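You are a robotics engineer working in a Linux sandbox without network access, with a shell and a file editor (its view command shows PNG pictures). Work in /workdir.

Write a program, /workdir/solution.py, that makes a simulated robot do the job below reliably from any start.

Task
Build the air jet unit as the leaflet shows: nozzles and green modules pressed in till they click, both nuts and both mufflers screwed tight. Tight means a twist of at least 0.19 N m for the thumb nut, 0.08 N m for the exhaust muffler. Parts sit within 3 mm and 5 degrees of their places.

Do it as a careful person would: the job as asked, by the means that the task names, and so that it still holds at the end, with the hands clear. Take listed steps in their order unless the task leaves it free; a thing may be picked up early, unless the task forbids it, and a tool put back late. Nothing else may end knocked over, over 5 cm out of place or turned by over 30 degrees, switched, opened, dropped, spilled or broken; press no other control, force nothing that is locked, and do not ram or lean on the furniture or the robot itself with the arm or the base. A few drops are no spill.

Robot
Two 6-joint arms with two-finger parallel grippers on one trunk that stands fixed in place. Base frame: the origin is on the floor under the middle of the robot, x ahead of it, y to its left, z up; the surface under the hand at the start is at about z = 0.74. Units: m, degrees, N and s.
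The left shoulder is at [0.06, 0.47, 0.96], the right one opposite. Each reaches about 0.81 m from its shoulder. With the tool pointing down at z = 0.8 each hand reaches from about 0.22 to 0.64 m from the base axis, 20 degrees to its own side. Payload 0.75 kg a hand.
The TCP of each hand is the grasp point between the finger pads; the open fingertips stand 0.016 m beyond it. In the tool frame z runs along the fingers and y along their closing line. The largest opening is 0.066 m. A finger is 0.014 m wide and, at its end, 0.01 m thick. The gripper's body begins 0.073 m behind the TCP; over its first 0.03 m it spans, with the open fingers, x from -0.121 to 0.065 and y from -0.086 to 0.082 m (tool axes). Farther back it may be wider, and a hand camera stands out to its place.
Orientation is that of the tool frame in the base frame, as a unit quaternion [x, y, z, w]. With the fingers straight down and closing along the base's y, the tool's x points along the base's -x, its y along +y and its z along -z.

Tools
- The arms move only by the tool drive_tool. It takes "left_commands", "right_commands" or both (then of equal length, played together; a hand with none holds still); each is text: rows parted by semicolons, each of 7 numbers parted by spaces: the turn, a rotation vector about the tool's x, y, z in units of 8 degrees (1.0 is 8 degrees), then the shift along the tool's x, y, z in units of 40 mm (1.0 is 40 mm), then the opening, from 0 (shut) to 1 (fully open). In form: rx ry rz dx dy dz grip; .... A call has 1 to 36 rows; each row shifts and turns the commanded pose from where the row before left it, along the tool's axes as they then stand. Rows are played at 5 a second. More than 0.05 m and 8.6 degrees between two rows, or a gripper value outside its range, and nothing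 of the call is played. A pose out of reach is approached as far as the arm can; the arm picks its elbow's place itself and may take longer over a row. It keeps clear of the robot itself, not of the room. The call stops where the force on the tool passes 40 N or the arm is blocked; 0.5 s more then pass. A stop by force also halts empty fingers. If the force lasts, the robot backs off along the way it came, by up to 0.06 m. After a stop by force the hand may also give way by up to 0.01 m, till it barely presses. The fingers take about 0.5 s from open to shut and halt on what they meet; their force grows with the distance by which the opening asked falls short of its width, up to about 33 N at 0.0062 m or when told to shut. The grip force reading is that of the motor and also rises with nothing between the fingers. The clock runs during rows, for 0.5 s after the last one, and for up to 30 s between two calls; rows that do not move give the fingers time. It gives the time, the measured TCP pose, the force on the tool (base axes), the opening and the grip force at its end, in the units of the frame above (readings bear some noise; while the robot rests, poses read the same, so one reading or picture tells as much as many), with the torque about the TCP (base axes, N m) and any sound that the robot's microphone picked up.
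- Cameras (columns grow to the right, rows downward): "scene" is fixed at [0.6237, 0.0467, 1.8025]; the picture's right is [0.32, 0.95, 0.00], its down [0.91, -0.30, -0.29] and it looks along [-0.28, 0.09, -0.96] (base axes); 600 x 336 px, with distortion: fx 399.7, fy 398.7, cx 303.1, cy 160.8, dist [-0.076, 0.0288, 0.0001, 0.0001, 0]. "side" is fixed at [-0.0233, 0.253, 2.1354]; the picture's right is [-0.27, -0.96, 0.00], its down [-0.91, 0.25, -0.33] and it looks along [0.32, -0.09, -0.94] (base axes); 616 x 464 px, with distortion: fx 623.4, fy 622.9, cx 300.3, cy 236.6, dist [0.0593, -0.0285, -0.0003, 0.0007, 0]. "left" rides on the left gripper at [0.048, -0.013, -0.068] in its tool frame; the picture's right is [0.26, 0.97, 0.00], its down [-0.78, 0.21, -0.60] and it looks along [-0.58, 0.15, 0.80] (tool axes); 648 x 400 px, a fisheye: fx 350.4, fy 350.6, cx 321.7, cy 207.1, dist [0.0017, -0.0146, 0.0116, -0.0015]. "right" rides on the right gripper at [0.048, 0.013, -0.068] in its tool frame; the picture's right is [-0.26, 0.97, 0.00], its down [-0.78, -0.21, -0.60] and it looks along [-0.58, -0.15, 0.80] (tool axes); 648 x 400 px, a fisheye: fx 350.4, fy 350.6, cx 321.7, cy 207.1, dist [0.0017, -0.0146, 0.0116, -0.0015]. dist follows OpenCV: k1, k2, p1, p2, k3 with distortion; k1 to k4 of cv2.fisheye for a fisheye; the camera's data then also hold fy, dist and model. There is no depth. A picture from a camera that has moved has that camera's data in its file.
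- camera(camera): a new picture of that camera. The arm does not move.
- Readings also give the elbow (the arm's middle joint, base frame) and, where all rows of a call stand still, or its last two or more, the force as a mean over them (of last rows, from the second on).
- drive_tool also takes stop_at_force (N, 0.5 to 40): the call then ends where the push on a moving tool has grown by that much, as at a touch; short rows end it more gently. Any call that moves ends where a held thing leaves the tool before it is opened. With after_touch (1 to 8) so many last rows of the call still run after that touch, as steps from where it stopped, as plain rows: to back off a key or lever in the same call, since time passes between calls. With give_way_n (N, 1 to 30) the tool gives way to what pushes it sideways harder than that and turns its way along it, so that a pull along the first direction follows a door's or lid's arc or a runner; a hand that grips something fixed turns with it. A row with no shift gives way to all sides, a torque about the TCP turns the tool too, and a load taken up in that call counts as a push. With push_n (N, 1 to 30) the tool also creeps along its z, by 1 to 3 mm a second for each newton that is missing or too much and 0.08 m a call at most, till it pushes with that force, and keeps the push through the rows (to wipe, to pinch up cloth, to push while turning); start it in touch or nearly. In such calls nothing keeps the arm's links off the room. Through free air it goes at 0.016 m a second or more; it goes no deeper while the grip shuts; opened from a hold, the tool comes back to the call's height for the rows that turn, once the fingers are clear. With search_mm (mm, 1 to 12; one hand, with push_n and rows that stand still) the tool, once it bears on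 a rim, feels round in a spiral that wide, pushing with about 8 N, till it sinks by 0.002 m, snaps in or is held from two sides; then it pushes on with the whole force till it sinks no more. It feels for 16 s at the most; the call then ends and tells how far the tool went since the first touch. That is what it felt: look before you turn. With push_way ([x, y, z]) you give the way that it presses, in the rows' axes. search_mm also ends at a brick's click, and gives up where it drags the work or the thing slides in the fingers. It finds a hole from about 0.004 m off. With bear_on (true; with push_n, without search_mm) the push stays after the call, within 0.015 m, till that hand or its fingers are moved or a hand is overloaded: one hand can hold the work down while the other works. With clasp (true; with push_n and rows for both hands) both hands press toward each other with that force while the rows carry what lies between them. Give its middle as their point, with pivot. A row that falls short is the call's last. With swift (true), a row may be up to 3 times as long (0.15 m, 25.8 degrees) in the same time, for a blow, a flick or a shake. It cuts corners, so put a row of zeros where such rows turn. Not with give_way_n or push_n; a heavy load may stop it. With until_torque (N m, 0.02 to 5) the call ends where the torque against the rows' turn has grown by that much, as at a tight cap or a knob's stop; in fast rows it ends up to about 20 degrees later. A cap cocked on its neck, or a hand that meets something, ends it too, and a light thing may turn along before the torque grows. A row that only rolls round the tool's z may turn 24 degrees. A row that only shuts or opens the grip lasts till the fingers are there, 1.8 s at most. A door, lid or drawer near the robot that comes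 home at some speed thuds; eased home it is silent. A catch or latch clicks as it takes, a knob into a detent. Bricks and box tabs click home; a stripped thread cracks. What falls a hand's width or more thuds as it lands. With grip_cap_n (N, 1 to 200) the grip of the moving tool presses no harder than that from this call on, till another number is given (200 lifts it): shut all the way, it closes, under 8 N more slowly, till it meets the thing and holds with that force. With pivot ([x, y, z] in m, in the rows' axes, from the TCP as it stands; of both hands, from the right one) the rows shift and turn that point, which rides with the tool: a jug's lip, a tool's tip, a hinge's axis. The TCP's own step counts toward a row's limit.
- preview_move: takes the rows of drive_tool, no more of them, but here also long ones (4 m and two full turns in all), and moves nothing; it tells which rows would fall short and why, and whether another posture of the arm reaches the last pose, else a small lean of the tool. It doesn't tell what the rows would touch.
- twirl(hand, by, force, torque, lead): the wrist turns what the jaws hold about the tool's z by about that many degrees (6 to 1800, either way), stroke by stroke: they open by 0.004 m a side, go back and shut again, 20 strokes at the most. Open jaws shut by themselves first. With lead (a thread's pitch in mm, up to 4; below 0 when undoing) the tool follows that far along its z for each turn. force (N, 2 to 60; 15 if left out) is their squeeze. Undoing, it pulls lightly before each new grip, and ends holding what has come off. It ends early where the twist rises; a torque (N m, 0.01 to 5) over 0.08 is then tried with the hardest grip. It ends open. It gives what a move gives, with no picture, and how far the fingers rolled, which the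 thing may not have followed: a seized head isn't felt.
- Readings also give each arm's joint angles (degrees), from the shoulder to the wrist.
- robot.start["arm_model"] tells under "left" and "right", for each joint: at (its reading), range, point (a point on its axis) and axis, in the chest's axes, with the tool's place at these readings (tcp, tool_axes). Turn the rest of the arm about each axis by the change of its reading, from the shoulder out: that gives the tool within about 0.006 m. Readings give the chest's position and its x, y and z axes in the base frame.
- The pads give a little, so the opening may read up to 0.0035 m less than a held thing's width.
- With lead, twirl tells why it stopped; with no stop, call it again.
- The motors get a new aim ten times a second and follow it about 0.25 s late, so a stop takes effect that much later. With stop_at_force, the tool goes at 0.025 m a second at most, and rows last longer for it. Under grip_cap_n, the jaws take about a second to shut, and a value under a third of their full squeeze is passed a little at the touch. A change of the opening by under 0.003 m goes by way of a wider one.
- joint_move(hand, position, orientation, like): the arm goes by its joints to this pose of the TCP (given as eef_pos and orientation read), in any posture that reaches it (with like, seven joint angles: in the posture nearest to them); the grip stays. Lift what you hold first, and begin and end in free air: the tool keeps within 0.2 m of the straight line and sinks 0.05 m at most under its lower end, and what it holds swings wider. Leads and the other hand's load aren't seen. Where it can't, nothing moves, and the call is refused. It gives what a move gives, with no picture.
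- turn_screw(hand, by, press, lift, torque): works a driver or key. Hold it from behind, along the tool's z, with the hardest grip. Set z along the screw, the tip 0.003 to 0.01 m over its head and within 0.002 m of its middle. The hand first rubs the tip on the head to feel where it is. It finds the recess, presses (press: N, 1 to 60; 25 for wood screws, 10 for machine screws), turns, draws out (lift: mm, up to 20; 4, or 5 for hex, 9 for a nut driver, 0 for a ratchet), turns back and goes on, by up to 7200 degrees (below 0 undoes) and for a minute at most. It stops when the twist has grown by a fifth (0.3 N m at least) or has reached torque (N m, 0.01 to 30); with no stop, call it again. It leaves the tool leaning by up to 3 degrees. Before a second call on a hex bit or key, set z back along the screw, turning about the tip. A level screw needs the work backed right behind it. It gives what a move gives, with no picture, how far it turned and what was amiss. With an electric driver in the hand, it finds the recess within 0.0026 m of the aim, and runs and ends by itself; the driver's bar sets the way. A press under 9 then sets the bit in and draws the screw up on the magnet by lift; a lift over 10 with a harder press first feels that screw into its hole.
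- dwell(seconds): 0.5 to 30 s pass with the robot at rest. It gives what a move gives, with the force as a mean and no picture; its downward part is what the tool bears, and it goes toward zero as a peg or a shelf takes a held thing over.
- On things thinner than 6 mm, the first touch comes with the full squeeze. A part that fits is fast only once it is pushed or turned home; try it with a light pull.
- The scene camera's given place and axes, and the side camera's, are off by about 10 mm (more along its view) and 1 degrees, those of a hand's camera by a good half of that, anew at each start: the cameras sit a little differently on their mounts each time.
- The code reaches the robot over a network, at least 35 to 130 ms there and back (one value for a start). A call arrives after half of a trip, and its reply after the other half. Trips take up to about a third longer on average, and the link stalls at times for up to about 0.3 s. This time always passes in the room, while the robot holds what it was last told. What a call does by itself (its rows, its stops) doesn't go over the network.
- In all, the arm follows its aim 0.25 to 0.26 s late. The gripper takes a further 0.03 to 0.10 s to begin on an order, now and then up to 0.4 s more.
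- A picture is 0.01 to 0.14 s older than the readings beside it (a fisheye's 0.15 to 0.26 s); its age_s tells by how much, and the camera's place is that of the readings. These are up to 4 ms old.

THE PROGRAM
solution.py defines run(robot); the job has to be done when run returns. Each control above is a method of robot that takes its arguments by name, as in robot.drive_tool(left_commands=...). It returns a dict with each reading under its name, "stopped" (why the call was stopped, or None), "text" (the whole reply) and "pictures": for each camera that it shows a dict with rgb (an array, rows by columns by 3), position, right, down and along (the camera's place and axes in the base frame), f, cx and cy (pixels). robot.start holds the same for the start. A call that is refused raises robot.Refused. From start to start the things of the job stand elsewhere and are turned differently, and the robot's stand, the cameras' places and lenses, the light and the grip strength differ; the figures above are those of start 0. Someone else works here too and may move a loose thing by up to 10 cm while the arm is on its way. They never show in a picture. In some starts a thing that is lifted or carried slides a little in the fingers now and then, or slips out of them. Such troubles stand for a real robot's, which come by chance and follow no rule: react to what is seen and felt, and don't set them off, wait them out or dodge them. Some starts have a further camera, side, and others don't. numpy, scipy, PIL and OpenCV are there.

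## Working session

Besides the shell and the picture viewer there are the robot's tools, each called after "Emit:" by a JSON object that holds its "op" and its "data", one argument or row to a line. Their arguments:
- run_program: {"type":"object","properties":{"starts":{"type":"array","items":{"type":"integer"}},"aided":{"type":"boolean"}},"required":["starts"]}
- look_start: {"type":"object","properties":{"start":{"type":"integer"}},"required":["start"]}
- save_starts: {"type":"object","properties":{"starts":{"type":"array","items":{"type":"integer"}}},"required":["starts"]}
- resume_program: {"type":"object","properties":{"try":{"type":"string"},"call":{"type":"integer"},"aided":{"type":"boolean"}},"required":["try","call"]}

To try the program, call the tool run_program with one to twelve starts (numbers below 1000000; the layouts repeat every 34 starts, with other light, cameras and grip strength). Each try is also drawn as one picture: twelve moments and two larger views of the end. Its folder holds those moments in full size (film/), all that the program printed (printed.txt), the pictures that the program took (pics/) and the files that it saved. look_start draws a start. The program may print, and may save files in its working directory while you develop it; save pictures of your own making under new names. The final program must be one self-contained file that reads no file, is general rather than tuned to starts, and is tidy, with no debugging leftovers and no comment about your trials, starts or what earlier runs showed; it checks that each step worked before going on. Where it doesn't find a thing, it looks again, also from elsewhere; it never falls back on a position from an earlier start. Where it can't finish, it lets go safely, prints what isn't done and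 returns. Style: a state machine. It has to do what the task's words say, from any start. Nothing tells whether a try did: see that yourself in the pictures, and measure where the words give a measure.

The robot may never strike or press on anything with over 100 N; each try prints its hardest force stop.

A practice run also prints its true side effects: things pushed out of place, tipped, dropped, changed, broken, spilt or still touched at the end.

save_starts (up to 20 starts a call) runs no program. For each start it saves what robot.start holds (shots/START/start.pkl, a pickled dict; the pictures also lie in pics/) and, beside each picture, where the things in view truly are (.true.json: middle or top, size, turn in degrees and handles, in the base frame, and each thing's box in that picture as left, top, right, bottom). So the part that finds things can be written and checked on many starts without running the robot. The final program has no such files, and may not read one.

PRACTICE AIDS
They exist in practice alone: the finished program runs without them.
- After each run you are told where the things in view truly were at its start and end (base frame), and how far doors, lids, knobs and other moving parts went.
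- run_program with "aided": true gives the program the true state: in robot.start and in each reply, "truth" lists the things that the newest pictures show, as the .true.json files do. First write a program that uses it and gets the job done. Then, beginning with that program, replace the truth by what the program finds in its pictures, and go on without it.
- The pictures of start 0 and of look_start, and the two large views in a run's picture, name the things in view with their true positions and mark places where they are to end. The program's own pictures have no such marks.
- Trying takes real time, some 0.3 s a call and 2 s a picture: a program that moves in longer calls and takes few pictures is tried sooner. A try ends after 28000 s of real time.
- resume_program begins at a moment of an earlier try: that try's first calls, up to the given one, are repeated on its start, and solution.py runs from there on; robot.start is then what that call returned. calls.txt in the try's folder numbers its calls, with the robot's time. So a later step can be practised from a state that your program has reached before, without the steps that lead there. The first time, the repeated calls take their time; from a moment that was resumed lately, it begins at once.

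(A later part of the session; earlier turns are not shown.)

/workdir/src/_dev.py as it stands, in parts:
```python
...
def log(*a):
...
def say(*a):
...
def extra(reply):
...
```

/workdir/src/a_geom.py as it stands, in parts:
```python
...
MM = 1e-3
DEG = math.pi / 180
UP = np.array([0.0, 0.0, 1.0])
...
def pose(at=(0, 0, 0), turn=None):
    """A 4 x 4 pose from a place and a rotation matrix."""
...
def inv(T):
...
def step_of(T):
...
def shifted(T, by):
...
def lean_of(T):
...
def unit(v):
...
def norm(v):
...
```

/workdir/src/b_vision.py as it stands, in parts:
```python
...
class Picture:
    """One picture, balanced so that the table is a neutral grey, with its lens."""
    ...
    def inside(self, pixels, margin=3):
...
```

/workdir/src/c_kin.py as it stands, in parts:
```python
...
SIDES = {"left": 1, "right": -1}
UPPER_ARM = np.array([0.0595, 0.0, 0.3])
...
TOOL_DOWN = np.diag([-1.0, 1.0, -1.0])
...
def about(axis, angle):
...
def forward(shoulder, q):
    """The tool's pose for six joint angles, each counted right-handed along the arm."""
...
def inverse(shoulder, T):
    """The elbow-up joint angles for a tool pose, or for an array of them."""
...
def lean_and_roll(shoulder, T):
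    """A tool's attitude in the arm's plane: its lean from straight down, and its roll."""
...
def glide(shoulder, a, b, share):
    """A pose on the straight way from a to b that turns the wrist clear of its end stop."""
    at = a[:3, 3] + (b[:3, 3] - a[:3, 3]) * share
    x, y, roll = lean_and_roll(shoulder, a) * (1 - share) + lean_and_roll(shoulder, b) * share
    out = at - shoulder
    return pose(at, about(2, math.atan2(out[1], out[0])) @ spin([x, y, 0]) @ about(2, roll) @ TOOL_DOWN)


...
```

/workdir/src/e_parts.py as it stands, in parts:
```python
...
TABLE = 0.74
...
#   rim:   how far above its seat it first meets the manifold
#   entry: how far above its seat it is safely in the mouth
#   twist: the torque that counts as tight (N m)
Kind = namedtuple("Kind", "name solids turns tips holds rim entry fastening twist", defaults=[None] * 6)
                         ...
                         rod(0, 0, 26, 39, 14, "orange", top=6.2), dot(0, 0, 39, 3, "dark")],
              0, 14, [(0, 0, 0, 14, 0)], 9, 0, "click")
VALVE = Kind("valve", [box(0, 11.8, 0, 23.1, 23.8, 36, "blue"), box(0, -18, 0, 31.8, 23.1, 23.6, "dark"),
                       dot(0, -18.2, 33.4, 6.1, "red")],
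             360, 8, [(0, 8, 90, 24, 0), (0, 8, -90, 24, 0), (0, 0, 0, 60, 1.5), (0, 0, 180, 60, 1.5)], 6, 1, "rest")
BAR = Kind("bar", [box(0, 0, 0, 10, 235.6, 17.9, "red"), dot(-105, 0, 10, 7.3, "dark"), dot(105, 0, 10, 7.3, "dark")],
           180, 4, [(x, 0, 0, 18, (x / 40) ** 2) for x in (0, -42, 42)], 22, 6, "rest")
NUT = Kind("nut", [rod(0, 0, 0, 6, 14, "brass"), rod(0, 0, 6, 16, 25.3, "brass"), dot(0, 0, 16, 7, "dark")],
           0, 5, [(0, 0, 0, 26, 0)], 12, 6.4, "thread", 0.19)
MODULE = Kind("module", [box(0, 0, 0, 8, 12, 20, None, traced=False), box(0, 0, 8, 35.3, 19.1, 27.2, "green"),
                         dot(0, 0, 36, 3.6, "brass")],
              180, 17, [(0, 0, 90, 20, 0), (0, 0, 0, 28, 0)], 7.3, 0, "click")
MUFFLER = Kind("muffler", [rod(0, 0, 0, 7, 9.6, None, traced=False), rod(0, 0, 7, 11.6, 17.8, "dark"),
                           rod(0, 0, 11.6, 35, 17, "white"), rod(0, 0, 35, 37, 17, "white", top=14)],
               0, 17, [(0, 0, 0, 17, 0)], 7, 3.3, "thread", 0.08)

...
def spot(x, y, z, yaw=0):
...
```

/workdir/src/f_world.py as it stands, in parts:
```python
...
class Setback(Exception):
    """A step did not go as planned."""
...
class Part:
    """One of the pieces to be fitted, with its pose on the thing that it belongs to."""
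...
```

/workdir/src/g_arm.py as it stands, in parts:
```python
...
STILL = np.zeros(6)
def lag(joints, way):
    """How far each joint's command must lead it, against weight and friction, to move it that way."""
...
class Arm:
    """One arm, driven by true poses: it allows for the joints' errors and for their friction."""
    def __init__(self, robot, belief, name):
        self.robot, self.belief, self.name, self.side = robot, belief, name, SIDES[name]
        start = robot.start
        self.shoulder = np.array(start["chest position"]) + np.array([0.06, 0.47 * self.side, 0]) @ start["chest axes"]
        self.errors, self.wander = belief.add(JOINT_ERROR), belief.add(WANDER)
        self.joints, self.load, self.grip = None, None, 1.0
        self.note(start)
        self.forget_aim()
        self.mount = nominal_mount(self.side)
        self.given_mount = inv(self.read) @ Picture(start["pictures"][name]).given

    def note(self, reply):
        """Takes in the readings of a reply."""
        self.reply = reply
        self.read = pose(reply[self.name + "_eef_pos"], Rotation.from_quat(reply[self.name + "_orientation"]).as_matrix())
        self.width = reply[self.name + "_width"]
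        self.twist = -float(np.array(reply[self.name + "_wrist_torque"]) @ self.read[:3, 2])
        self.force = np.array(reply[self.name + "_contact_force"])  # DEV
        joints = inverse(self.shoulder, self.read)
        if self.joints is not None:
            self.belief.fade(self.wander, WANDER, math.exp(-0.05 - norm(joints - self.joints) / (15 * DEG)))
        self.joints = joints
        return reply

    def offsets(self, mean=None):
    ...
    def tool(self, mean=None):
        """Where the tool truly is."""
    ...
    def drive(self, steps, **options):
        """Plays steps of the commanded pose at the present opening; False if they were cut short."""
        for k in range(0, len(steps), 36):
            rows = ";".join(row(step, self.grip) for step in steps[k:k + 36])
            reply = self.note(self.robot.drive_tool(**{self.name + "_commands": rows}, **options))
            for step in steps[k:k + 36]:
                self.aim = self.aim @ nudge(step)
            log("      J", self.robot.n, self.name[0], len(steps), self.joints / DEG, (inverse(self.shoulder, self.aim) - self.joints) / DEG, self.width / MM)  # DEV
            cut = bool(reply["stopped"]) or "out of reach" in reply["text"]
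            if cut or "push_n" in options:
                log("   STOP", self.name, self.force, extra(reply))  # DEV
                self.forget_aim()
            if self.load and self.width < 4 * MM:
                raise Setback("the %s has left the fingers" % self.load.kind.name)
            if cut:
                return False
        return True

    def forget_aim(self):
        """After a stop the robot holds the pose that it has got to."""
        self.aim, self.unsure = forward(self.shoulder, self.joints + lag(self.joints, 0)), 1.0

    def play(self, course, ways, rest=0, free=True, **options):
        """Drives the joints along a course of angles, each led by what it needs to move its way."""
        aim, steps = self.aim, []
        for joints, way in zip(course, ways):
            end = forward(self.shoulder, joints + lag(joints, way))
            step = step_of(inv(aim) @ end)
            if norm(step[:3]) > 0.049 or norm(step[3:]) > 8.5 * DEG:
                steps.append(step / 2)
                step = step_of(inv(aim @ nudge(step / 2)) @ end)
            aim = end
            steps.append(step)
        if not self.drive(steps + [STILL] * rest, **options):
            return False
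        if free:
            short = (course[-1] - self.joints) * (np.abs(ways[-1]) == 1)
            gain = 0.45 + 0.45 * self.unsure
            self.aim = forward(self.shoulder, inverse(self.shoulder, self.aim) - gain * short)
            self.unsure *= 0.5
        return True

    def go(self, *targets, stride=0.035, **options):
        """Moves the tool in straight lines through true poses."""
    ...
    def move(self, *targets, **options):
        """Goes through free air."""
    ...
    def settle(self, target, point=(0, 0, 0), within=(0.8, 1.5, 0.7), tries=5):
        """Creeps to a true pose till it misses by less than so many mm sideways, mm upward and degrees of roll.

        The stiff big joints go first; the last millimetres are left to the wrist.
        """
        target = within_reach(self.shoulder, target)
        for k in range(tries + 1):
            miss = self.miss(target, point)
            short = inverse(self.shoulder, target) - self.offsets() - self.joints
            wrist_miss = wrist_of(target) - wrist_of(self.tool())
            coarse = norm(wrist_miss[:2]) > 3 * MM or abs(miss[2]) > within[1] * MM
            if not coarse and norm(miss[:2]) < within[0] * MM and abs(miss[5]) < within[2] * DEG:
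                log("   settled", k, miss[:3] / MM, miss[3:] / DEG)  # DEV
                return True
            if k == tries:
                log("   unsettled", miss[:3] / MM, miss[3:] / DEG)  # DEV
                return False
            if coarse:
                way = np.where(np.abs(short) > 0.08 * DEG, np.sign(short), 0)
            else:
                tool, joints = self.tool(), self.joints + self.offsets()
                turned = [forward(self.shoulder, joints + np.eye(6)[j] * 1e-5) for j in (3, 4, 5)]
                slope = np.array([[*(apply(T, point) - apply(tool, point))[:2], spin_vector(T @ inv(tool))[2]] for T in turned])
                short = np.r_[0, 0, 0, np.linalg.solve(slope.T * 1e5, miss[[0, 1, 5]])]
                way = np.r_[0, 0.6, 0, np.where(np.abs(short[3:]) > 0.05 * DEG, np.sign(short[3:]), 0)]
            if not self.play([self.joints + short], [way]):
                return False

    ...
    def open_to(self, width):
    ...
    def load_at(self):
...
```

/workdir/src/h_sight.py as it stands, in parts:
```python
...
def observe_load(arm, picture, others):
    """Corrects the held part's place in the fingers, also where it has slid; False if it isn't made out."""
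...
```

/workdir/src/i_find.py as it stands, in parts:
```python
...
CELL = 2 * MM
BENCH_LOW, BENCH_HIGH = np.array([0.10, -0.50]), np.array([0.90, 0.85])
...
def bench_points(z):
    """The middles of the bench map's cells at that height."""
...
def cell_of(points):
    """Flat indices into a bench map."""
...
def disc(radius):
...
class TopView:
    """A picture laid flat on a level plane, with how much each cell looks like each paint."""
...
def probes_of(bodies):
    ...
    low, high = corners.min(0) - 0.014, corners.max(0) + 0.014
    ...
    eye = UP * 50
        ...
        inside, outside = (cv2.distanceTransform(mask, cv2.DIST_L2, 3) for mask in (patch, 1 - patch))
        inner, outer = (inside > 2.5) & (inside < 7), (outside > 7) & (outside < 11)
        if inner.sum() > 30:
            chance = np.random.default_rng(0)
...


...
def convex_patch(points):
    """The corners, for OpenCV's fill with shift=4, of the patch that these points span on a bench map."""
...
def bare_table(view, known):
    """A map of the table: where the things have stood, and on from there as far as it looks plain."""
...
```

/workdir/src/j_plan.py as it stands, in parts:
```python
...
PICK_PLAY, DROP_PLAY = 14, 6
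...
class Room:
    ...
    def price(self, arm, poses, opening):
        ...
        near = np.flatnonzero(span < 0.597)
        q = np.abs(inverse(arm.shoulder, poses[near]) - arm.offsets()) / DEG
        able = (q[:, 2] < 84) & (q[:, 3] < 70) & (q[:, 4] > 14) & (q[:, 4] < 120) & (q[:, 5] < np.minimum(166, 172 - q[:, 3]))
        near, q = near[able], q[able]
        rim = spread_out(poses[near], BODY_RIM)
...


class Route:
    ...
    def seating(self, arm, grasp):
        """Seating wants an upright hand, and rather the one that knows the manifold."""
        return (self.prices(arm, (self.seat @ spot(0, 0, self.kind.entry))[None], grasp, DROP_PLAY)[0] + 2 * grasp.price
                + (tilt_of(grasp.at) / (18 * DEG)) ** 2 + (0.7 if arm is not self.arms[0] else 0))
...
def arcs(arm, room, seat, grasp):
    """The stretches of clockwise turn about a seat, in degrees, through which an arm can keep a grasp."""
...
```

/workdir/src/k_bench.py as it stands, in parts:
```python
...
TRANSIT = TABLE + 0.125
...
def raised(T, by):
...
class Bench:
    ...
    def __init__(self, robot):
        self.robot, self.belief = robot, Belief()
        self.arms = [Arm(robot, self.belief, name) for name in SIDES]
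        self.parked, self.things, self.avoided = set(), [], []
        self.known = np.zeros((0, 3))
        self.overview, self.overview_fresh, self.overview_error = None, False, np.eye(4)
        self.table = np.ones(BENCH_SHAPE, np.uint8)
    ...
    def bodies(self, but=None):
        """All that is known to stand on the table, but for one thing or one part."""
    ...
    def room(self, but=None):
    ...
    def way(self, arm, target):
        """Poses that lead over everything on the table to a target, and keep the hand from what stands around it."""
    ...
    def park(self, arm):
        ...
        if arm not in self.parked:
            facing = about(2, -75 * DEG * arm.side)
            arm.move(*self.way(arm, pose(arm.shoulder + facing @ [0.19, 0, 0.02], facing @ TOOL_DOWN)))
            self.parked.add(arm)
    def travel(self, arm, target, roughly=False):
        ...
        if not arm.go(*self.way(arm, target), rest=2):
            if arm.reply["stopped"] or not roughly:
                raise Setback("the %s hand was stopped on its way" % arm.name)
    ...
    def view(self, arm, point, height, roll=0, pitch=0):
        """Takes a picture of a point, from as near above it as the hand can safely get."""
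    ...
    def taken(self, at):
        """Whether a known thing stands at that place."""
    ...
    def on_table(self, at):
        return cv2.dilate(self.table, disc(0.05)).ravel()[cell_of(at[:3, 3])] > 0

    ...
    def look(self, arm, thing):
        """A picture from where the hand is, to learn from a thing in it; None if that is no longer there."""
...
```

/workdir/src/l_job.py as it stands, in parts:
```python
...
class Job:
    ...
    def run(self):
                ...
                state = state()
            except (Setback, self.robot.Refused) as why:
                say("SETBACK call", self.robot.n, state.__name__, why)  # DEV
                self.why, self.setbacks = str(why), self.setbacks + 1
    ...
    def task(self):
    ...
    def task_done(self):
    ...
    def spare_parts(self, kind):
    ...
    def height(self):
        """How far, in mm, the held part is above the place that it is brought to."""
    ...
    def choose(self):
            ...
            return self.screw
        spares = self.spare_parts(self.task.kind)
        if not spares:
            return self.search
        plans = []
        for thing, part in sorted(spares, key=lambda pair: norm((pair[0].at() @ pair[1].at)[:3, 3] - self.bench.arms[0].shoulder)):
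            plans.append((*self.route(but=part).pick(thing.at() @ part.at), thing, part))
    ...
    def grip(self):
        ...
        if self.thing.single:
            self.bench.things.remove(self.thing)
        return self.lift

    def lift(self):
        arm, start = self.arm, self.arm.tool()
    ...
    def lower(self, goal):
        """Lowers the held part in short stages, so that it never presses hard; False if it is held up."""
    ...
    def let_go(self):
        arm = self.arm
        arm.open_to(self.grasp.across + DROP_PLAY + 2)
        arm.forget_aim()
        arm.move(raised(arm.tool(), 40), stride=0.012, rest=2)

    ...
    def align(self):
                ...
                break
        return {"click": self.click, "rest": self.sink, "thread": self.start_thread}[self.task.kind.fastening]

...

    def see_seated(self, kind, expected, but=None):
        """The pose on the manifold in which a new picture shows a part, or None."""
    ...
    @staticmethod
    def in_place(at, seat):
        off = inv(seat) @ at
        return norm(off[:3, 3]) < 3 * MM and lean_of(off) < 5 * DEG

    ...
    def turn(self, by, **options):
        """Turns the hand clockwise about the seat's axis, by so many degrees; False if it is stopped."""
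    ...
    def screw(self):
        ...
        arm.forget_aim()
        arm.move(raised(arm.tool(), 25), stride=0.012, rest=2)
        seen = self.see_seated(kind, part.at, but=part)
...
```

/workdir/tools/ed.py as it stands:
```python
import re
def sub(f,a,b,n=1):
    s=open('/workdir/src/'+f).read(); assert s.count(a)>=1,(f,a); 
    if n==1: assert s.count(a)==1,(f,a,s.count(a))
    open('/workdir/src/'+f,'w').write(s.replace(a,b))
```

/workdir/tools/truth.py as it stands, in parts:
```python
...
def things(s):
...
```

```bash
cd /workdir && awk '/STATE screw call 438/,/STATE choose call 561/' runs/015_start6/log.txt | grep -v "   J \|pic \|STOP" | cut -c1-130 | awk 'NR<140'
```

```text
STATE screw call 438 t 813.1 run down nut
   strokes left 0.0 345 670
   obs manifold 0.88 691 [-1.14 -0.18 -0.5 ] [0.04 0.02 0.2 ]
   obs manifold 0.85 658 [ 0.16  0.04 -0.26] [ 0.05 -0.07  0.16]
   settled 3 [-0.07  0.78  0.09] [ 0.11  0.39 -0.14]
   shut 24.6 33.1 [ 0.9 -0.6  1.2]
     turn 10 10 True twist 0.07 [ 0.1 -1.   3.8]
     turn 315 325 True twist 0.08 [ 0.9 -0.4  0.4]
   stroke 325 0.08 turns 0.9 height 5.5
   settled 1 [ 0.3  -0.6   0.76] [-0.24  0.31  0.07]
   shut 24.9 32.8 [-0.5  0.1  3.4]
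     turn 10 10 True twist 0.05 [ 0.2 -0.3  3.5]
     turn 315 325 True twist 0.02 [-1.6  3.2  1.9]
   stroke 325 0.05 turns 1.81 height 4.59
   settled 1 [ 0.63 -0.2   1.08] [-0.13  0.08  0.06]
   shut 25.0 32.8 [-1.5  2.5  2.9]
     turn 10 10 True twist 0.1 [-2.3  2.3  2. ]
     turn 315 325 True twist 0.06 [-1.9  2.2 -0.5]
   stroke 325 0.1 turns 2.71 height 3.69
   settled 4 [-0.26  0.43 -0.43] [0.12 0.04 0.06]
   shut 24.9 33.0 [-0.9  1.4  1. ]
     turn 10 10 True twist 0.07 [-1.   0.8  3.8]
     turn 315 325 True twist 0.05 [ 0.4 -0.4  0. ]
   stroke 325 0.07 turns 3.61 height 2.79
   settled 0 [-0.27 -0.65 -0.7 ] [-0.37 -0.02  0.63]
   shut 24.3 33.2 [-1.2  3.7  2.2]
     turn 10 10 True twist 0.07 [-1.4  3.2 -0.5]
     turn 315 325 True twist 0.03 [0.9 0.  0.8]
   stroke 325 0.07 turns 4.51 height 1.89
   settled 0 [-0.17 -0.75 -1.4 ] [-0.46  0.05  0.79]
   shut 24.6 33.3 [-1.4  1.9  4.4]
     turn 10 10 True twist 0.05 [-3.1  3.1  1.3]
     turn 315 325 True twist 0.05 [-1.8  4.  -0.5]
   stroke 325 0.05 turns 5.42 height 0.98
   obs manifold 0.87 454 [-0.05 -0.51 -0.54] [0.07 0.1  0.13]
   part nut 0.9 90 [-0.03 -0.14 -1.05] [-0.34  0.22  0.49]
STATE choose call 483 t 893.4 tighten nut
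STATE screw call 483 t 893.4 tighten nut
   strokes left 0.0 325 650
   obs manifold 0.92 582 [-0.93 -0.12 -0.07] [-0.09  0.13 -0.06]
   obs manifold 0.86 623 [-0.54 -0.08 -0.81] [-0.06  0.13 -0.03]
   settled 1 [-0.83  0.13 -1.07] [0.04 0.12 0.25]
   shut 24.4 33.1 [ 1.2 -1.3  2.1]
     turn 10 10 True twist 0.06 [ 0.1 -0.5  0.5]
     turn 315 325 True twist 0.06 [ 3.1 -3.4  0.1]
   stroke 325 0.06 turns 0.9 height 5.5
   settled 2 [-0.45  0.14 -0.28] [ 0.71  0.14 -0.09]
   shut 24.8 32.8 [-1.6 -0.4  0.1]
     turn 10 10 True twist 0.05 [-0.7 -1.6  0.6]
     turn 315 325 True twist 0.12 [ 1.1 -0.9 -0.2]
   stroke 325 0.12 turns 1.81 height 4.59
   settled 1 [-0.11 -0.21 -0.24] [ 0.54 -0.16  0.02]
   shut 24.9 32.9 [ 0.6  0.  -0.1]
     turn 10 10 True twist 0.06 [-0.6  0.4  1.5]
     turn 315 325 True twist 0.06 [-0.1 -0.2  0.6]
   stroke 325 0.06 turns 2.71 height 3.69
   settled 3 [-0.27 -0.08 -0.3 ] [-0.31 -0.36  0.02]
   shut 24.7 33.0 [-2.4 -0.4  1.1]
     turn 10 10 True twist 0.06 [-1.4  0.1  0.4]
     turn 315 325 True twist 0.02 [-0.3  0.   1.8]
   stroke 325 0.06 turns 3.61 height 2.79
   settled 0 [-0.62 -0.22 -0.35] [-0.25 -0.01  0.69]
   shut 24.4 33.1 [ 0.  -0.5  2.4]
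     turn 10 10 True twist 0.07 [-3.4 -0.1 -0.1]
     turn 315 325 True twist 0.07 [ 1.8 -2.   0.1]
   stroke 325 0.07 turns 4.51 height 1.89
   settled 1 [ 0.24 -0.49 -0.99] [-0.36 -0.46  0.17]
   shut 24.9 33.4 [-0.9  1.   0.2]
     turn 10 10 True twist 0.05 [-1.7  1.6  0.5]
     turn 315 325 True twist 0.07 [-0.7 -0.6  0.6]
   stroke 325 0.07 turns 5.42 height 0.98
   settled 0 [ 0.04 -0.48 -1.5 ] [-0.02 -0.52  0.17]
   shut 24.9 33.2 [0.1 1.1 1.6]
     turn 10 10 True twist 0.11 [-1.6  0.2 -0.7]
     turn 315 73.53 False twist -0.17 [ 0.3  0.2 -0.1]
     turn 4 77.53 True twist 0.45 [-0.3 -0.3 -0.4]
   stroke 77.53 0.45 turns 5.63 height 0.77
   obs manifold 0.73 288 [-1.26  0.51 -0.68] [0.06 0.08 0.25]
   part nut 0.85 86 [ 0.6   0.38 -1.24] [-0.02  0.25 -0.51]
STATE choose call 533 t 984.6 tighten nut
STATE screw call 533 t 984.6 tighten nut
   strokes left 0.0 345 670
   obs manifold 0.91 692 [-0.27  0.2  -0.3 ] [ 0.02 -0.01 -0.07]
   obs manifold 0.88 674 [ 0.13  0.21 -0.47] [ 0.04 -0.08  0.06]
   settled 2 [-0.21 -0.53  0.36] [-0.4   0.06  0.04]
   shut 24.6 33.5 [0.6 0.  0.2]
     turn 10 10 True twist 0.14 [-0.3 -2.6  0.8]
     turn 315 120.51 False twist -0.34 [ 0.5  0.6 -0.9]
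     turn 4 124.51 True twist 0.13 [0.  0.2 0.2]
     turn 4 128.51 True twist 0.11 [ 0.4  1.2 -0.9]
     turn 4 132.51 True twist 0.27 [-2.3  3.7 -0.7]
     turn 4 136.51 True twist 0.39 [ 2.  -2.6  3.6]
   stroke 136.51 0.39 turns 0.38 height 0.6
   obs manifold 0.85 707 [-0.13  2.2  -0.22] [ 0.23  0.02 -0.09]
   part nut 0.91 90 [ 0.03  0.05 -0.78] [0.21 0.08 0.51]
STATE choose call 549 t 1003.3 tighten nut
STATE screw call 549 t 1003.3 tighten nut
   strokes left 0.0 325 650
   obs manifold 0.94 585 [-0.16 -0.72  0.32] [-0.11  0.05 -0.07]
   obs manifold 0.91 679 [-0.07 -0.11 -0.62] [-0.06  0.08  0.02]
   settled 2 [ 0.29 -0.26 -0.46] [-0.   -0.22  0.06]
   shut 24.9 32.9 [ 0.1  1.3 -0.3]
     turn 10 10 True twist 0.25 [-0.3 -0.6  0.1]
     turn 4 14 True twist 0.42 [-0.1  0.6  0.8]
   stroke 14 0.42 turns 0.04 height 0
   obs manifold 0.87 441 [-0.76 -0.33 -0.39] [0.04 0.12 0.08]
   part nut 0.85 87 [ 0.22  0.32 -0.63] [-0.32  0.31 -0.37]
STATE choose call 561 t 1019.9 fit module
```

```bash
cd /workdir && for s in 015_start6 015_start4 015_start8 014_start5; do echo == $s; grep -A6 "STATE click" runs/$s/log.txt | grep "STOP\|pressed\|heard" | sed 's/the left tool went since the first touch//; s/the commanded pose is now the measured one//' | cut -c1-200; done | head -90
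```

```text
== 015_start6
      [88] ['heard: snap']
   STOP left [ 0.3 -0.1  1.2] : [0.0001, 0.0001, -0.0058] | heard: snap | stopped in row 3 (left hand): it sank and bears again, or is held from two sides; 
   pressed 20 -1.18
      [124] ['heard: snap']
   STOP left [-1.   0.1 -2.4] : [-0.001, 0.003, -0.01] | heard: snap | stopped in row 3 (left hand): it sank and bears again, or is held from two sides; 
   pressed 20 -1.82
      [160] ['heard: snap']
   STOP left [-1.9  0.4  3. ] : [0.0, 0.0001, -0.0064] | heard: snap | stopped in row 3 (left hand): it sank and bears again, or is held from two sides; 
   pressed 20 -1.1
      [194] ['heard: snap']
   STOP left [-1.   0.2  3.2] : [-0.0001, 0.0, -0.0058] | heard: snap | stopped in row 3 (left hand): it sank and bears again, or is held from two sides; 
   pressed 20 -1.01
      [598] ['heard: snap']
   STOP left [ 0.2 -0.7  1.1] : [-0.0007, 0.0001, -0.0073] | heard: snap | stopped in row 3 (left hand): it sank and bears again, or is held from two sides; 
   pressed 20 -0.29
      [636] ['heard: snap']
   STOP left [0.5 0.1 4.3] : [-0.0011, 0.0024, -0.0076] | heard: snap | stopped in row 3 (left hand): it sank and bears again, or is held from two sides; 
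   pressed 20 0.25
      [671] ['heard: snap']
   STOP left [ 1.1 -1.9  4.7] : [-0.0001, 0.0, -0.0061] | heard: snap | stopped in row 3 (left hand): it sank and bears again, or is held from two sides; 
   pressed 20 0.09
      [708] ['heard: snap']
   STOP left [-0.3 -0.7  1.1] : [-0.0001, 0.0001, -0.0057] | heard: snap | stopped in row 3 (left hand): it sank and bears again, or is held from two sides; 
   pressed 20 0.16
== 015_start4
      [104] ['heard: snap']
   STOP left [-1.9 -0.4  1.3] : [0.0002, 0.0, -0.0058] | heard: snap | stopped in row 3 (left hand): it sank and bears again, or is held from two sides; 
   pressed 20 0.12
      [142] ['heard: snap']
   STOP left [-0.6 -0.3  0.5] : [-0.0016, 0.002, -0.01] | heard: snap | stopped in row 3 (left hand): it sank and bears again, or is held from two sides; 
   pressed 20 0.51
      [179] ['heard: snap']
   STOP left [-1.3 -0.7  3.5] : [0.0, 0.0, -0.006] | heard: snap | stopped in row 3 (left hand): it sank and bears again, or is held from two sides; 
   pressed 20 0.49
      [216] ['heard: snap']
   STOP left [-1.8 -0.2  2.4] : [-0.0001, 0.0, -0.0059] | heard: snap | stopped in row 3 (left hand): it sank and bears again, or is held from two sides; 
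   pressed 20 0.02
== 015_start8
      [66] ['heard: snap']
   STOP left [-1.3  0.7  4.1] : [0.0, 0.0, -0.0058] | heard: snap | stopped in row 3 (left hand): it sank and bears again, or is held from two sides; 
   pressed 20 -1.19
      [84] ['heard: snap']
   STOP left [-0.1  0.3  1.5] : [-0.0001, 0.0, -0.0056] | heard: snap | stopped in row 3 (left hand): it sank and bears again, or is held from two sides; 
   pressed 20 -0.94
      [104] ['heard: snap']
   STOP left [-1.3  1.2  0.9] : [0.0003, 0.0, -0.0055] | heard: snap | stopped in row 3 (left hand): it sank and bears again, or is held from two sides; 
   pressed 20 -1.16
      [137] ['heard: snap']
   STOP left [-1.5  1.8  5.6] : [0.0002, 0.0, -0.0055] | heard: snap | stopped in row 3 (left hand): it sank and bears again, or is held from two sides; 
   pressed 20 -0.6
== 014_start5
      [104] ['heard: snap']
   STOP left [-1.5 -0.6  4.2] : [-0.0016, 0.0011, -0.0114] | heard: snap | stopped in row 3 (left hand): it sank and bears again, or is held from two sides; 
   pressed 20 -0.38
      [148] ['heard: snap']
   STOP left [-0.9  0.3  3.2] : [-0.0028, 0.0015, -0.0104] | heard: snap | stopped in row 3 (left hand): it sank and bears again, or is held from two sides; 
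   pressed 20 2.77
      [198] ['heard: snap']
   STOP left [-1.8  0.   0. ] : [-0.0001, 0.0001, -0.0059] | heard: snap | stopped in row 3 (left hand): it sank and bears again, or is held from two sides; 
   pressed 20 1.98
      [234] ['heard: snap']
   STOP left [ 0.3 -0.3  2.1] : [0.0007, -0.0011, -0.0073] | heard: snap | stopped in row 3 (left hand): it sank and bears again, or is held from two sides; 
   pressed 20 -0.32
      [965] ['heard: snap']
   STOP left [-1.   0.4  3.8] : [-0.0004, 0.0001, -0.0064] | heard: snap | stopped in row 3 (left hand): it sank and bears again, or is held from two sides; 
   pressed 20 0.96
      [1009] ['heard: snap']
   STOP left [-0.6  1.1  1.8] : [-0.0009, 0.0002, -0.0069] | heard: snap | stopped in row 3 (left hand): it sank and bears again, or is held from two sides; 
   pressed 20 0.76
      [1052] ['heard: snap']
   STOP left [-0.2  0.5  1.3] : [-0.0006, 0.0, -0.0069] | heard: snap | stopped in row 3 (left hand): it sank and bears again, or is held from two sides; 
   pressed 20 1.11
   STOP left [-9.8 -0.9 10.3] : [0.0001, 0.0008, -0.0041]
   pressed 20 3.22
      [1104] ['heard: snap']
```

```bash
cd /workdir && head -40 runs/015_start4/log.txt | grep -v "   J " | cut -c1-160; for s in 015_start6 015_start4 015_start8 015_start1 014_start5; do echo == $s; grep "SETBACK\|slid " runs/$s/log.txt | grep -v "load" | cut -c1-140 | head -12; done
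```

```text
STATE survey call 0 t 0 fit nozzle
   sighted manifold 0.82 0.37 0.21 270.0
   sighted manifold 0.81 0.26 0.21 90.0
   sighted manifold 0.52 0.49 0.05 265.0
   pic 1 call 6 left
   sighted manifold 0.89 0.26 0.22 85.0
   sighted manifold 0.84 0.37 0.2 265.0
   sighted manifold 0.68 0.11 0.11 85.0
   obs manifold 0.75 171 [  6.68   4.16 -11.38] [ 1.31 -1.12 -3.57]
   obs manifold 0.72 162 [  1.92  -7.88 -11.33] [ 0.46 -0.57  1.24]
   obs manifold 0.94 342 [  1.44  -3.43 -11.57] [ 2.87 -1.31  1.72]
   obs manifold 0.51 108 [-21.04 -12.77 -38.02] [ 1.68 -2.13 -2.65]
   obs manifold 0.94 342 [  1.44  -3.43 -11.57] [ 2.87 -1.31  1.72]
found manifold [369.07 197.11] -90.21
   sighted tray 0.47 0.47 -0.05 355.0
   sighted tray 0.48 0.47 -0.05 355.0
   pic 2 call 11 right
   sighted tray 0.66 0.46 -0.06 355.0
   sighted tray 0.58 0.35 -0.05 180.0
   pic 3 call 14 left
   sighted tray 0.49 0.47 -0.06 355.0
   sighted tray 0.47 0.36 -0.05 180.0
   pic 4 call 16 left
   pic 5 call 18 left
   detour [0.03 0.03 0.04 0.04 0.04 0.05 0.05 0.05 0.04 0.04 0.04 0.03 0.03]
   pic 6 call 21 right
   sighted tray 0.82 0.46 -0.06 355.0
== 015_start6
   slid [ 0.11 -1.48  2.68 -0.72 -0.41  0.42]
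SETBACK call 367 start_thread the nut did not find its thread
SETBACK call 420 start_thread the nut did not find its thread
SETBACK call 724 start_thread the muffler did not find its thread
SETBACK call 793 start_thread the muffler did not find its thread
SETBACK call 795 align the muffler has left the fingers
SETBACK call 804 search the left hand was stopped on its way
SETBACK call 810 search the left hand was stopped on its way
SETBACK call 816 search the left hand was stopped on its way
SETBACK call 822 search the left hand was stopped on its way
SETBACK call 828 search the left hand was stopped on its way
SETBACK call 834 search the left hand was stopped on its way
== 015_start4
SETBACK call 28 survey the tray was not found
   slid [ 0.01  2.76  3.54  0.58 -0.37  0.1 ]
   slid [ 0.01 -1.89  2.38 -0.35 -0.1   0.07]
SETBACK call 350 start_thread the nut did not find its thread
SETBACK call 353 align the manifold is not where it was
SETBACK call 357 search the nut has left the fingers
SETBACK call 369 align the manifold is not where it was
SETBACK call 374 align the manifold is not where it was
SETBACK call 397 start_thread the nut did not find its thread
SETBACK call 421 start_thread the nut did not find its thread
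   slid [-2.13 -0.01  3.58 -0.18  0.03 -0.2 ]
SETBACK call 438 start_thread the nut did not find its thread
== 015_start8
SETBACK call 328 start_thread the nut did not find its thread
SETBACK call 331 align the manifold is not where it was
SETBACK call 333 search the nut has left the fingers
SETBACK call 390 search the nut was not found
SETBACK call 446 search the nut was not found
SETBACK call 502 search the nut was not found
SETBACK call 562 search the nut was not found
SETBACK call 622 search the nut was not found
SETBACK call 678 search the nut was not found
== 015_start1
   slid [-0.21 -0.39 -3.55 -0.01 -0.5   0.03]
SETBACK call 172 release the nozzle is not in its seat
== 014_start5
   slid [ 2.13  0.03  2.21 -0.3  -1.2   0.4 ]
SETBACK call 188 align the manifold is not where it was
SETBACK call 303 sink the manifold is not where it was
SETBACK call 316 sink the manifold is not where it was
SETBACK call 329 sink the manifold is not where it was
SETBACK call 351 sink the manifold is not where it was
SETBACK call 370 sink the manifold is not where it was
SETBACK call 389 sink the manifold is not where it was
   slid [-0.3   1.22 -1.65  7.41  0.6   0.65]
SETBACK call 405 sink the manifold is not where it was
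SETBACK call 437 align the manifold is not where it was
SETBACK call 450 align the manifold is not where it was
```

```bash
cd /workdir && sed -n 40,75p runs/015_start4/log.txt | grep -v "   J " | cut -c1-160; ls runs/015_start4/pics | grep scene | head; cat tools/top.py | head -30; cat tools/truth.py | head -30; ls tools
```

```text
   sighted tray 0.82 0.46 -0.06 355.0
   sighted tray 0.64 0.35 -0.05 175.0
   pic 7 call 24 left
   pic 8 call 26 left
   sighted tray 0.46 0.46 -0.04 355.0
   pic 9 call 28 left
SETBACK call 28 survey the tray was not found
STATE recover call 28 t 62.4 fit nozzle
STATE survey call 29 t 63.7 fit nozzle
   sighted manifold 0.82 0.37 0.21 270.0
   sighted manifold 0.81 0.26 0.21 90.0
   sighted manifold 0.52 0.49 0.05 265.0
   pic 10 call 34 left
   sighted manifold 0.82 0.37 0.19 270.0
   sighted manifold 0.78 0.27 0.2 90.0
   sighted manifold 0.49 0.34 0.48 50.0
   obs manifold 0.83 291 [ 4.39 -8.14  0.41] [ 0.    0.04 -0.32]
   obs manifold 0.85 295 [-3.61  3.84  0.43] [ 0.09  0.12 -0.31]
   obs manifold 0.62 128 [-1.21  6.88  1.38] [ 0.07  0.15 -0.66]
   obs manifold 0.15 52 [13.22  8.2   0.63] [ 0.12 -0.17 -3.68]
   obs manifold 0.85 295 [-3.61  3.84  0.43] [ 0.09  0.12 -0.31]
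found manifold [371.74 195.46] -90.23
   sighted tray 0.48 0.47 -0.05 355.0
   sighted tray 0.48 0.47 -0.05 355.0
   pic 11 call 39 right
000_scene.json
000_scene.png
005_scene.json
005_scene.png
011_scene.json
011_scene.png
040_scene.json
040_scene.png
046_scene.json
046_scene.png
import sys,pickle; sys.path[:0]=['/workdir/src','/workdir/tools']
from h_sight import *
from truth import things
from sheet import sheet
def top(s,cam='scene',res=.0028,z=.745):
    d=pickle.load(open(f'/workdir/shots/{s}/start.pkl','rb'))
    p=Picture(d['pictures'][cam])
    Y,X=np.meshgrid(np.arange(.85,-.55,-res),np.arange(1.0,.1,-res))
    u=p.project(apply(inv(p.given),np.dstack([X,Y,X*0+z])))
    im=np.clip(p.sample(u)[...,::-1]*255*p.inside(u,0)[...,None],0,255).astype(np.uint8).copy()
    px=lambda x,y:(int((.85-y)/res),int((1.0-x)/res))
    for sy in(.47,-.47): cv2.circle(im,px(.06,sy),int(.59/res),(0,255,255),1,cv2.LINE_AA)
    return im
if __name__=='__main__':
    S=[int(a) for a in sys.argv[2:]]
    sheet([top(s,sys.argv[1]) for s in S],'/workdir/v/a.png',3,1,[str(s) for s in S])
import json,glob,numpy as np
def things(s):
    out=[]
    for f in sorted(glob.glob(f'/workdir/shots/{s}/pics/*.true.json')):
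        for t in json.load(open(f))['things']:
            if not any(o['name']==t['name'] and np.allclose(o['centre'],t['centre'],atol=1e-4) for o in out): out.append(t)
    return out
data5.py
dbg.py
ed.py
g1.py
g2.py
g3.py
geo2.py
geofit.py
hues.py
jl.py
kin.py
ortho.py
plot.py
sheet.py
tfind.py
top.py
tplan.py
truth.py
```

```bash
cd /workdir && cat > /tmp/v1.py <<'E'
import sys,json; sys.path[:0]=['/workdir/src','/workdir/tools']
from k_bench import *
from PIL import Image
def load(path):
    j=json.load(open(path+'.json')); j['rgb']=np.array(Image.open(path+'.png').convert('RGB')); return Picture(j)
p=load('/workdir/runs/015_start4/pics/005_scene')
v=TopView(p,p.given,TABLE)
t=bare_table(v,np.zeros((0,3)))
im=np.clip(v.rgb[...,::-1]*255*v.seen[...,None],0,255).astype(np.uint8).copy()
c,_=cv2.findContours(t,cv2.RETR_LIST,cv2.CHAIN_APPROX_NONE); cv2.drawContours(im,c,-1,(0,255,255),1)
cv2.imwrite('/workdir/v/a.png',im[::-1,::-1])
E
python3 /tmp/v1.py; cat tools/tfind.py | head -40; cat tools/sheet.py
```

```text
import sys,pickle,json,time; sys.path[:0]=['/workdir/src','/workdir/tools']
from i_find import *
from truth import things
cam=sys.argv[1]
base=flat(z=TABLE)
B={'valve manifold':([Body(MANIFOLD.solids,base)],360),'tray':([Body(TRAY.solids,base)]+[Body(k.solids,base@a) for k,a in TRAY_SEATS],360),'solenoid valve':([Body(VALVE.solids,base)],360),'clamp bar':([Body(BAR.solids,base)],180),'thumb nut':([Body(NUT.solids,base)],0)}
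for s in range(int(sys.argv[2]),int(sys.argv[3])):
    d=pickle.load(open(f'/workdir/shots/{s}/start.pkl','rb'));p=Picture(d['pictures'][cam]);T=things(s)
    nz=[t for t in T if t['name']=='air nozzle'];T.append(dict(name='tray',centre=np.mean([t['centre'] for t in nz],0),yaw=nz[0]['yaw']-180))
    sh=()
    if cam!='scene':
        sh=[Body(finger_shades(.066),p.given@inv(nominal_mount(SIDES[cam])))]
    t0=time.time();line=[]
    for n,(b,turns) in B.items():
        o=[]
        for sc,at in sightings(p,p.given,b,turns,sh,.3)[:6]:
            t=min((t for t in T if t['name']==n),key=lambda t:norm(at[:2,3]-t['centre'][:2]));e=norm(at[:2,3]-t['centre'][:2])*1000
            o.append('%d(%d,%d)'%(sc*100,e,wrap(yaw_of(at)/DEG-t['yaw'],turns or 1e-9)) if e<60 else '%d[%.2f,%.2f]'%(sc*100,*at[:2,3]))
        line.append(n.split()[-1][:3]+' '+' '.join(o))
    print(s,' | '.join(line),'%.1fs'%(time.time()-t0))
import cv2, numpy as np, sys
def sheet(files, out, cols=3, scale=1.0, labels=None):
    ims=[cv2.imread(f) if isinstance(f,str) else f for f in files]
    ims=[cv2.resize(i,None,fx=scale,fy=scale,interpolation=cv2.INTER_CUBIC if scale>1 else cv2.INTER_AREA) for i in ims]
    H=max(i.shape[0] for i in ims); W=max(i.shape[1] for i in ims)
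    rows=(len(ims)+cols-1)//cols
    S=np.zeros((rows*H,cols*W,3),np.uint8)
    for k,i in enumerate(ims):
        r,c=divmod(k,cols); S[r*H:r*H+i.shape[0],c*W:c*W+i.shape[1]]=i
        l=labels[k] if labels else (files[k][-28:] if isinstance(files[k],str) else str(k))
        cv2.putText(S,l,(c*W+3,r*H+14),cv2.FONT_HERSHEY_SIMPLEX,0.45,(0,255,255),1,cv2.LINE_AA)
    cv2.imwrite(out,S)
if __name__=='__main__':
    sheet(sys.argv[4:],sys.argv[1],int(sys.argv[2]),float(sys.argv[3]))
```

View /workdir/v/a.png

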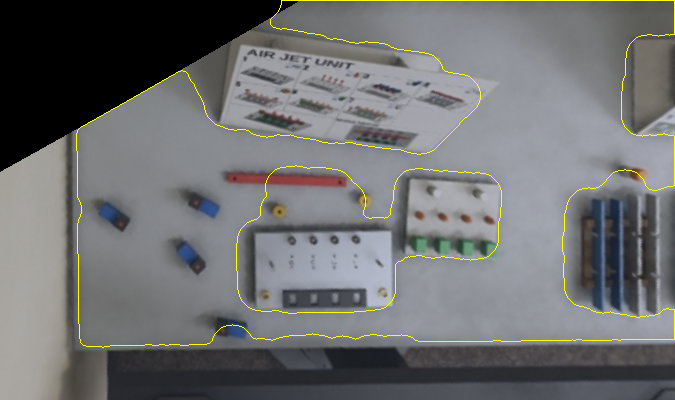

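```bash
cd /workdir && cat > /tmp/e1.py <<'E'
import sys; sys.path.insert(0,'/workdir/tools')
from ed import sub
# ---- kinematics: keep the glide off the shoulder's axis
sub('c_kin.py','''    """A pose on the straight way from a to b that turns the wrist clear of its end stop."""
    at = a[:3, 3] + (b[:3, 3] - a[:3, 3]) * share
    x, y, roll = lean_and_roll(shoulder, a) * (1 - share) + lean_and_roll(shoulder, b) * share
    out = at - shoulder
    return pose(at, about(2''','''    """A pose on the straight way from a to b, bent round the shoulder and clear of the wrist's end stop."""
    out = a[:3, 3] + (b[:3, 3] - a[:3, 3]) * share - shoulder
    out[:2] = unit(out[:2]) * max(norm(out[:2]), min(0.3, *(norm((T[:3, 3] - shoulder)[:2]) for T in (a, b))))
    x, y, roll = lean_and_roll(shoulder, a) * (1 - share) + lean_and_roll(shoulder, b) * share
    return pose(shoulder + out, about(2''')
# ---- arm
sub('g_arm.py','''        self.note(start)
        self.forget_aim()
''','''        self.bias, self.stopped, self.snapped = np.zeros(6), None, False
        self.note(start)
        self.aim = self.read
''')
sub('g_arm.py','''        joints = inverse(self.shoulder, self.read)
        if self.joints''','''        self.snapped |= any("heard" in line and ("snap" in line or "click" in line) for line in reply["text"].splitlines())
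        joints = inverse(self.shoulder, self.read)
        if self.joints''')
sub('g_arm.py','''            cut = bool(reply["stopped"]) or "out of reach" in reply["text"]
            if cut or "push_n" in options:
                log("   STOP", self.name, self.force, extra(reply))  # DEV
                self.forget_aim()
''','''            self.stopped = reply["stopped"]
            cut = bool(self.stopped) or "out of reach" in reply["text"]
            if cut or "push_n" in options:
                log("   STOP", self.name, self.force, extra(reply))  # DEV
                self.relax()
''')
sub('g_arm.py','''    def forget_aim(self):
        """After a stop the robot holds the pose that it has got to."""
        self.aim, self.unsure = forward(self.shoulder, self.joints + lag(self.joints, 0)), 1.0
''','''    def command(self, joints, way):
        """The pose to command so that the joints, moving that way, come to these angles."""
        return forward(self.shoulder, joints + lag(joints, way) + self.bias)

    def relax(self):
        """Commands the pose that the arm is in; after a stop or a push the commanded pose is not known."""
        self.aim = self.command(self.joints, 0)
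        try:
            self.note(self.robot.joint_move(hand=self.name, like=self.reply[self.name + "_joint angles"],
                                            position=self.aim[:3, 3].tolist(),
                                            orientation=Rotation.from_matrix(self.aim[:3, :3]).as_quat().tolist()))
            log("      J", self.robot.n, self.name[0], 0, self.joints / DEG, (inverse(self.shoulder, self.aim) - self.joints) / DEG, self.width / MM)  # DEV
        except self.robot.Refused as why:
            log("   relax refused", why)  # DEV
            self.bias = np.zeros(6)
''')
sub('g_arm.py','''            end = forward(self.shoulder, joints + lag(joints, way))
''','''            end = self.command(joints, way)
''')
sub('g_arm.py','''            short = (course[-1] - self.joints) * (np.abs(ways[-1]) == 1)
            gain = 0.45 + 0.45 * self.unsure
            self.aim = forward(self.shoulder, inverse(self.shoulder, self.aim) - gain * short)
            self.unsure *= 0.5
''','''            short = (course[-1] - self.joints) * (np.abs(ways[-1]) == 1)
            self.bias = np.clip(self.bias + 0.45 * short, -1.5 * DEG, 1.5 * DEG)
''')
sub('g_arm.py','if not self.play([self.joints + short], [way]):','if not self.play([self.joints + short], [way], rest=1):')
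# ---- finding
sub('i_find.py','inner, outer = (inside > 2.5) & (inside < 7), (outside > 7) & (outside < 11)','inner, outer = (inside > min(2.5, inside.max() / 2)) & (inside < 7), (outside > 7) & (outside < 11)')
sub('i_find.py','if inner.sum() > 30:','if inner.sum() > 30 and inside.max() > 2:')
sub('j_plan.py','''        q = np.abs(inverse(arm.shoulder, poses[near]) - arm.offsets()) / DEG
        able = (q[:, 2] < 84) & (q[:, 3] < 70) & (q[:, 4] > 14) & (q[:, 4] < 120) & (q[:, 5] < np.minimum(166, 172 - q[:, 3]))
''','''        q = inverse(arm.shoulder, poses[near]) - arm.offsets()
        elbow_out = np.sin(q[:, 1]) * np.sin(q[:, 0]) * arm.side * UPPER_ARM[2] * (q[:, 1] < 0)
        q = np.abs(q) / DEG
        able = ((q[:, 2] < 84) & (q[:, 3] < 70) & (q[:, 4] > 14) & (q[:, 4] < 120) & (q[:, 5] < np.minimum(166, 172 - q[:, 3]))
                & (elbow_out < 0.085))
''')
sub('k_bench.py','''            facing = about(2, -75 * DEG * arm.side)
            arm.move(*self.way(arm, pose(arm.shoulder + facing @ [0.19, 0, 0.02], facing @ TOOL_DOWN)))''','''            facing = about(2, -88 * DEG * arm.side)
            arm.move(*self.way(arm, pose(arm.shoulder + facing @ [0.25, 0, -0.04], facing @ TOOL_DOWN)))''')
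sub('k_bench.py','''            if arm.reply["stopped"] or not roughly:''','''            if arm.stopped or not roughly:''')
sub('k_bench.py','''        return cv2.dilate(self.table, disc(0.05)).ravel()[cell_of(at[:3, 3])] > 0''','''        outline = convex_patch(bench_points(TABLE)[self.table > 0])
        return cv2.pointPolygonTest(outline, ((at[:2, 3] - BENCH_LOW)[::-1] / CELL * 16).tolist(), True) * CELL / 16 > -0.03''')
sub('k_bench.py','''        self.arms = [Arm(robot, self.belief, name) for name in SIDES]
''','''        self.arms = [Arm(robot, self.belief, name) for name in SIDES]
        for arm in self.arms:
            arm.relax()
''')
# ---- parts
sub('e_parts.py','''#   entry: how far above its seat it is safely in the mouth
''','''#   entry: how far above its seat it comes to rest when it is lowered into the mouth
''')
sub('e_parts.py','0, 14, [(0, 0, 0, 14, 0)], 9, 0, "click")','0, 14, [(0, 0, 0, 14, 0)], 9, 5.8, "click")')
sub('e_parts.py','(0, 0, 0, 28, 0)], 7.3, 0, "click")','(0, 0, 0, 28, 0)], 7.3, 6, "click")')
sub('e_parts.py','(0, 0, 180, 60, 1.5)], 6, 1, "rest")','(0, 0, 180, 60, 1.5)], 6, 0, "rest")')
sub('e_parts.py','for x in (0, -42, 42)], 22, 6, "rest")','for x in (0, -42, 42)], 22, 5, "rest")')
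sub('e_parts.py','12, 6.4, "thread", 0.19)','12, 5.8, "thread", 0.19)')
sub('e_parts.py','7, 3.3, "thread", 0.08)','7, 3, "thread", 0.08)')
sub('j_plan.py','(self.seat @ spot(0, 0, self.kind.entry))[None]','(self.seat @ spot(0, 0, 0 if self.kind.fastening == "click" else self.kind.entry))[None]')
E
python3 /tmp/e1.py; grep -n "forget_aim\|unsure\|arm.reply" src/*.py
```

```text
src/l_job.py:212:        arm.forget_aim()
src/l_job.py:263:        return any(sound in line for line in self.arm.reply["text"].splitlines() if "heard" in line for sound in ("snap", "click"))
src/l_job.py:299:        if "it sank" not in self.arm.reply["text"]:
src/l_job.py:397:        arm.forget_aim()
src/l_job.py:416:        arm.forget_aim()
```

```bash
cd /workdir && cat > /tmp/e2.py <<'E'
import sys; sys.path.insert(0,'/workdir/tools')
from ed import sub
s=open('/workdir/src/l_job.py').read()
a=s.index('        return {"click": self.click, "rest": self.sink'); b=s.index('    def see_seated')
s=s[:a]+'''        arm.snapped = False
        return self.sink

    def press(self, force, search=None):
        """Pushes the held part straight down, feeling for the mouth within so many mm."""
        way = [float(v) for v in -self.arm.tool()[2, :3]]
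        self.arm.drive([STILL] * (3 if search else 10), push_n=force, push_way=way, **({"search_mm": search} if search else {}))
        log("   pressed", force, self.height())  # DEV

    def in_mouth(self):
        """Whether the held part has entered its seat."""
        off = inv(self.unit.at() @ self.task.seat) @ self.arm.load_at()
        return norm(off[:2, 3]) < 4 * MM and off[2, 3] / MM < self.task.kind.entry + 3

    def check_entry(self):
        picture = self.bench.look(self.arm, self.unit)
        if picture:
            observe_load(self.arm, picture, self.bench.bodies())
        log("   sunk", step_of(inv(self.unit.at() @ self.place) @ self.arm.load_at()) / np.repeat([MM, DEG], 3))  # DEV
        if not self.in_mouth():
            raise Setback("the %s did not go into its seat" % self.task.kind.name)

    def sink(self):
        kind = self.task.kind
        self.lower(kind.entry - 2)
        if kind.fastening == "click":
            return self.click
        for search in (3, 4):
            if self.height() > kind.entry + 0.4 * min(kind.rim - kind.entry, 6):
                self.press(7, search)
                self.lower(kind.entry - 2)
        self.check_entry()
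        return self.start_thread if kind.fastening == "thread" else self.release

    def click(self):
        for force, search in ((20, 3), (28, 3), (30, None)):
            if not self.arm.snapped:
                self.press(force, search)
            if self.arm.snapped:
                break
            self.check_entry()
        return self.release

    def start_thread(self):
        """Gives the part a first turn before it is let go."""
        arm, at = self.arm, self.unit.at() @ self.place
        last = max((last for first, last in arcs(arm, self.bench.room(), at, self.grasp) if first == 0), default=0)
        if last:
            self.turn(min(last, 320), until_torque=0.1)
        return self.release

    def release(self):
        self.let_go()
        return self.review

    def review(self):
        """Looks whether the part is in its seat; if it only stands there, it is the next to be taken."""
        kind, seat = self.task.kind, self.task.seat
        expected = raised(seat, kind.entry if kind.fastening == "thread" else 0)
        seen = self.see_seated(kind, expected)
        if seen is None:
            self.bench.view(self.arm, (self.unit.at() @ seat)[:3, 3], 0.125, roll=50)
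            seen = self.see_seated(kind, expected)
        snapped = kind.fastening == "click" and self.arm.snapped
        if seen is None and not snapped:
            raise Setback("the %s is not in its seat" % kind.name)
        part = Part(kind, seen)
        self.unit.parts.append(part)
        if not snapped and not self.in_place(seen, expected, 1.5 if kind.fastening == "click" else 3):
            raise Setback("the %s is not down in its seat" % kind.name)
        part.at, part.seated = expected, True
        return self.task_done()

'''+s[b:]
open('/workdir/src/l_job.py','w').write(s)
sub('l_job.py','''    def in_place(at, seat):
        off = inv(seat) @ at
        return norm(off[:3, 3]) < 3 * MM and lean_of(off) < 5 * DEG''','''    def in_place(at, seat, above=3):
        off = inv(seat) @ at
        return norm(off[:2, 3]) < 3 * MM and off[2, 3] < above * MM and lean_of(off) < 5 * DEG''')
sub('l_job.py','''        arm.open_to(self.grasp.across + DROP_PLAY + 2)
        arm.forget_aim()
''','''        arm.open_to(self.grasp.across + DROP_PLAY + 2)
''')
sub('l_job.py','''        arm.forget_aim()
        arm.move(raised(arm.tool(), 25)''','''        arm.move(raised(arm.tool(), 25)''')
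sub('l_job.py','''        arm = self.arm
        if arm.load and arm.width < 4 * MM:
            arm.load = None
        if not arm.load''','''        arm, seating = self.arm, False
        if arm.load and arm.width < 4 * MM:
            seating = norm((arm.load_at() - self.unit.at() @ self.task.seat)[:3, 3]) < 0.04
            arm.load = None
        elif arm.load and self.in_mouth():
            return self.release
        if not arm.load''')
sub('l_job.py','''        arm.forget_aim()
        arm.move(shifted(arm.tool(), UP * max(TRANSIT - arm.tool()[2, 3], 0)), stride=0.012)
        if not self.ready:
            return self.survey
        return self.search if self.lost else self.carry if arm.load else self.choose''','''        arm.move(shifted(arm.tool(), UP * max(TRANSIT - arm.tool()[2, 3], 0)), stride=0.012, rest=2)
        if not self.ready:
            return self.survey
        return self.search if self.lost else self.carry if arm.load else self.review if seating else self.choose''')
sub('l_job.py','''        spares = self.spare_parts(self.task.kind)
        if not spares:
            return self.search
''','''        spares = self.spare_parts(self.task.kind)
        spares = [pair for pair in spares if pair[0] is self.unit] or spares
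        if not spares:
            return self.search
''')
sub('l_job.py','''            self.bench.things.remove(self.thing)
        return self.lift
''','''            self.bench.things.remove(self.thing)
        arm.snapped, self.place = False, self.task.seat
        return self.click if part.kind.fastening == "click" and self.in_mouth() else self.lift
''')
sub('l_job.py','''            except (Setback, self.robot.Refused) as why:
''','''            except Exception as why:
                if not isinstance(why, Setback): import traceback; say(traceback.format_exc()[-700:])  # DEV
''')
E
python3 /tmp/e2.py; python3 build.py
```

```text
1925 lines
```

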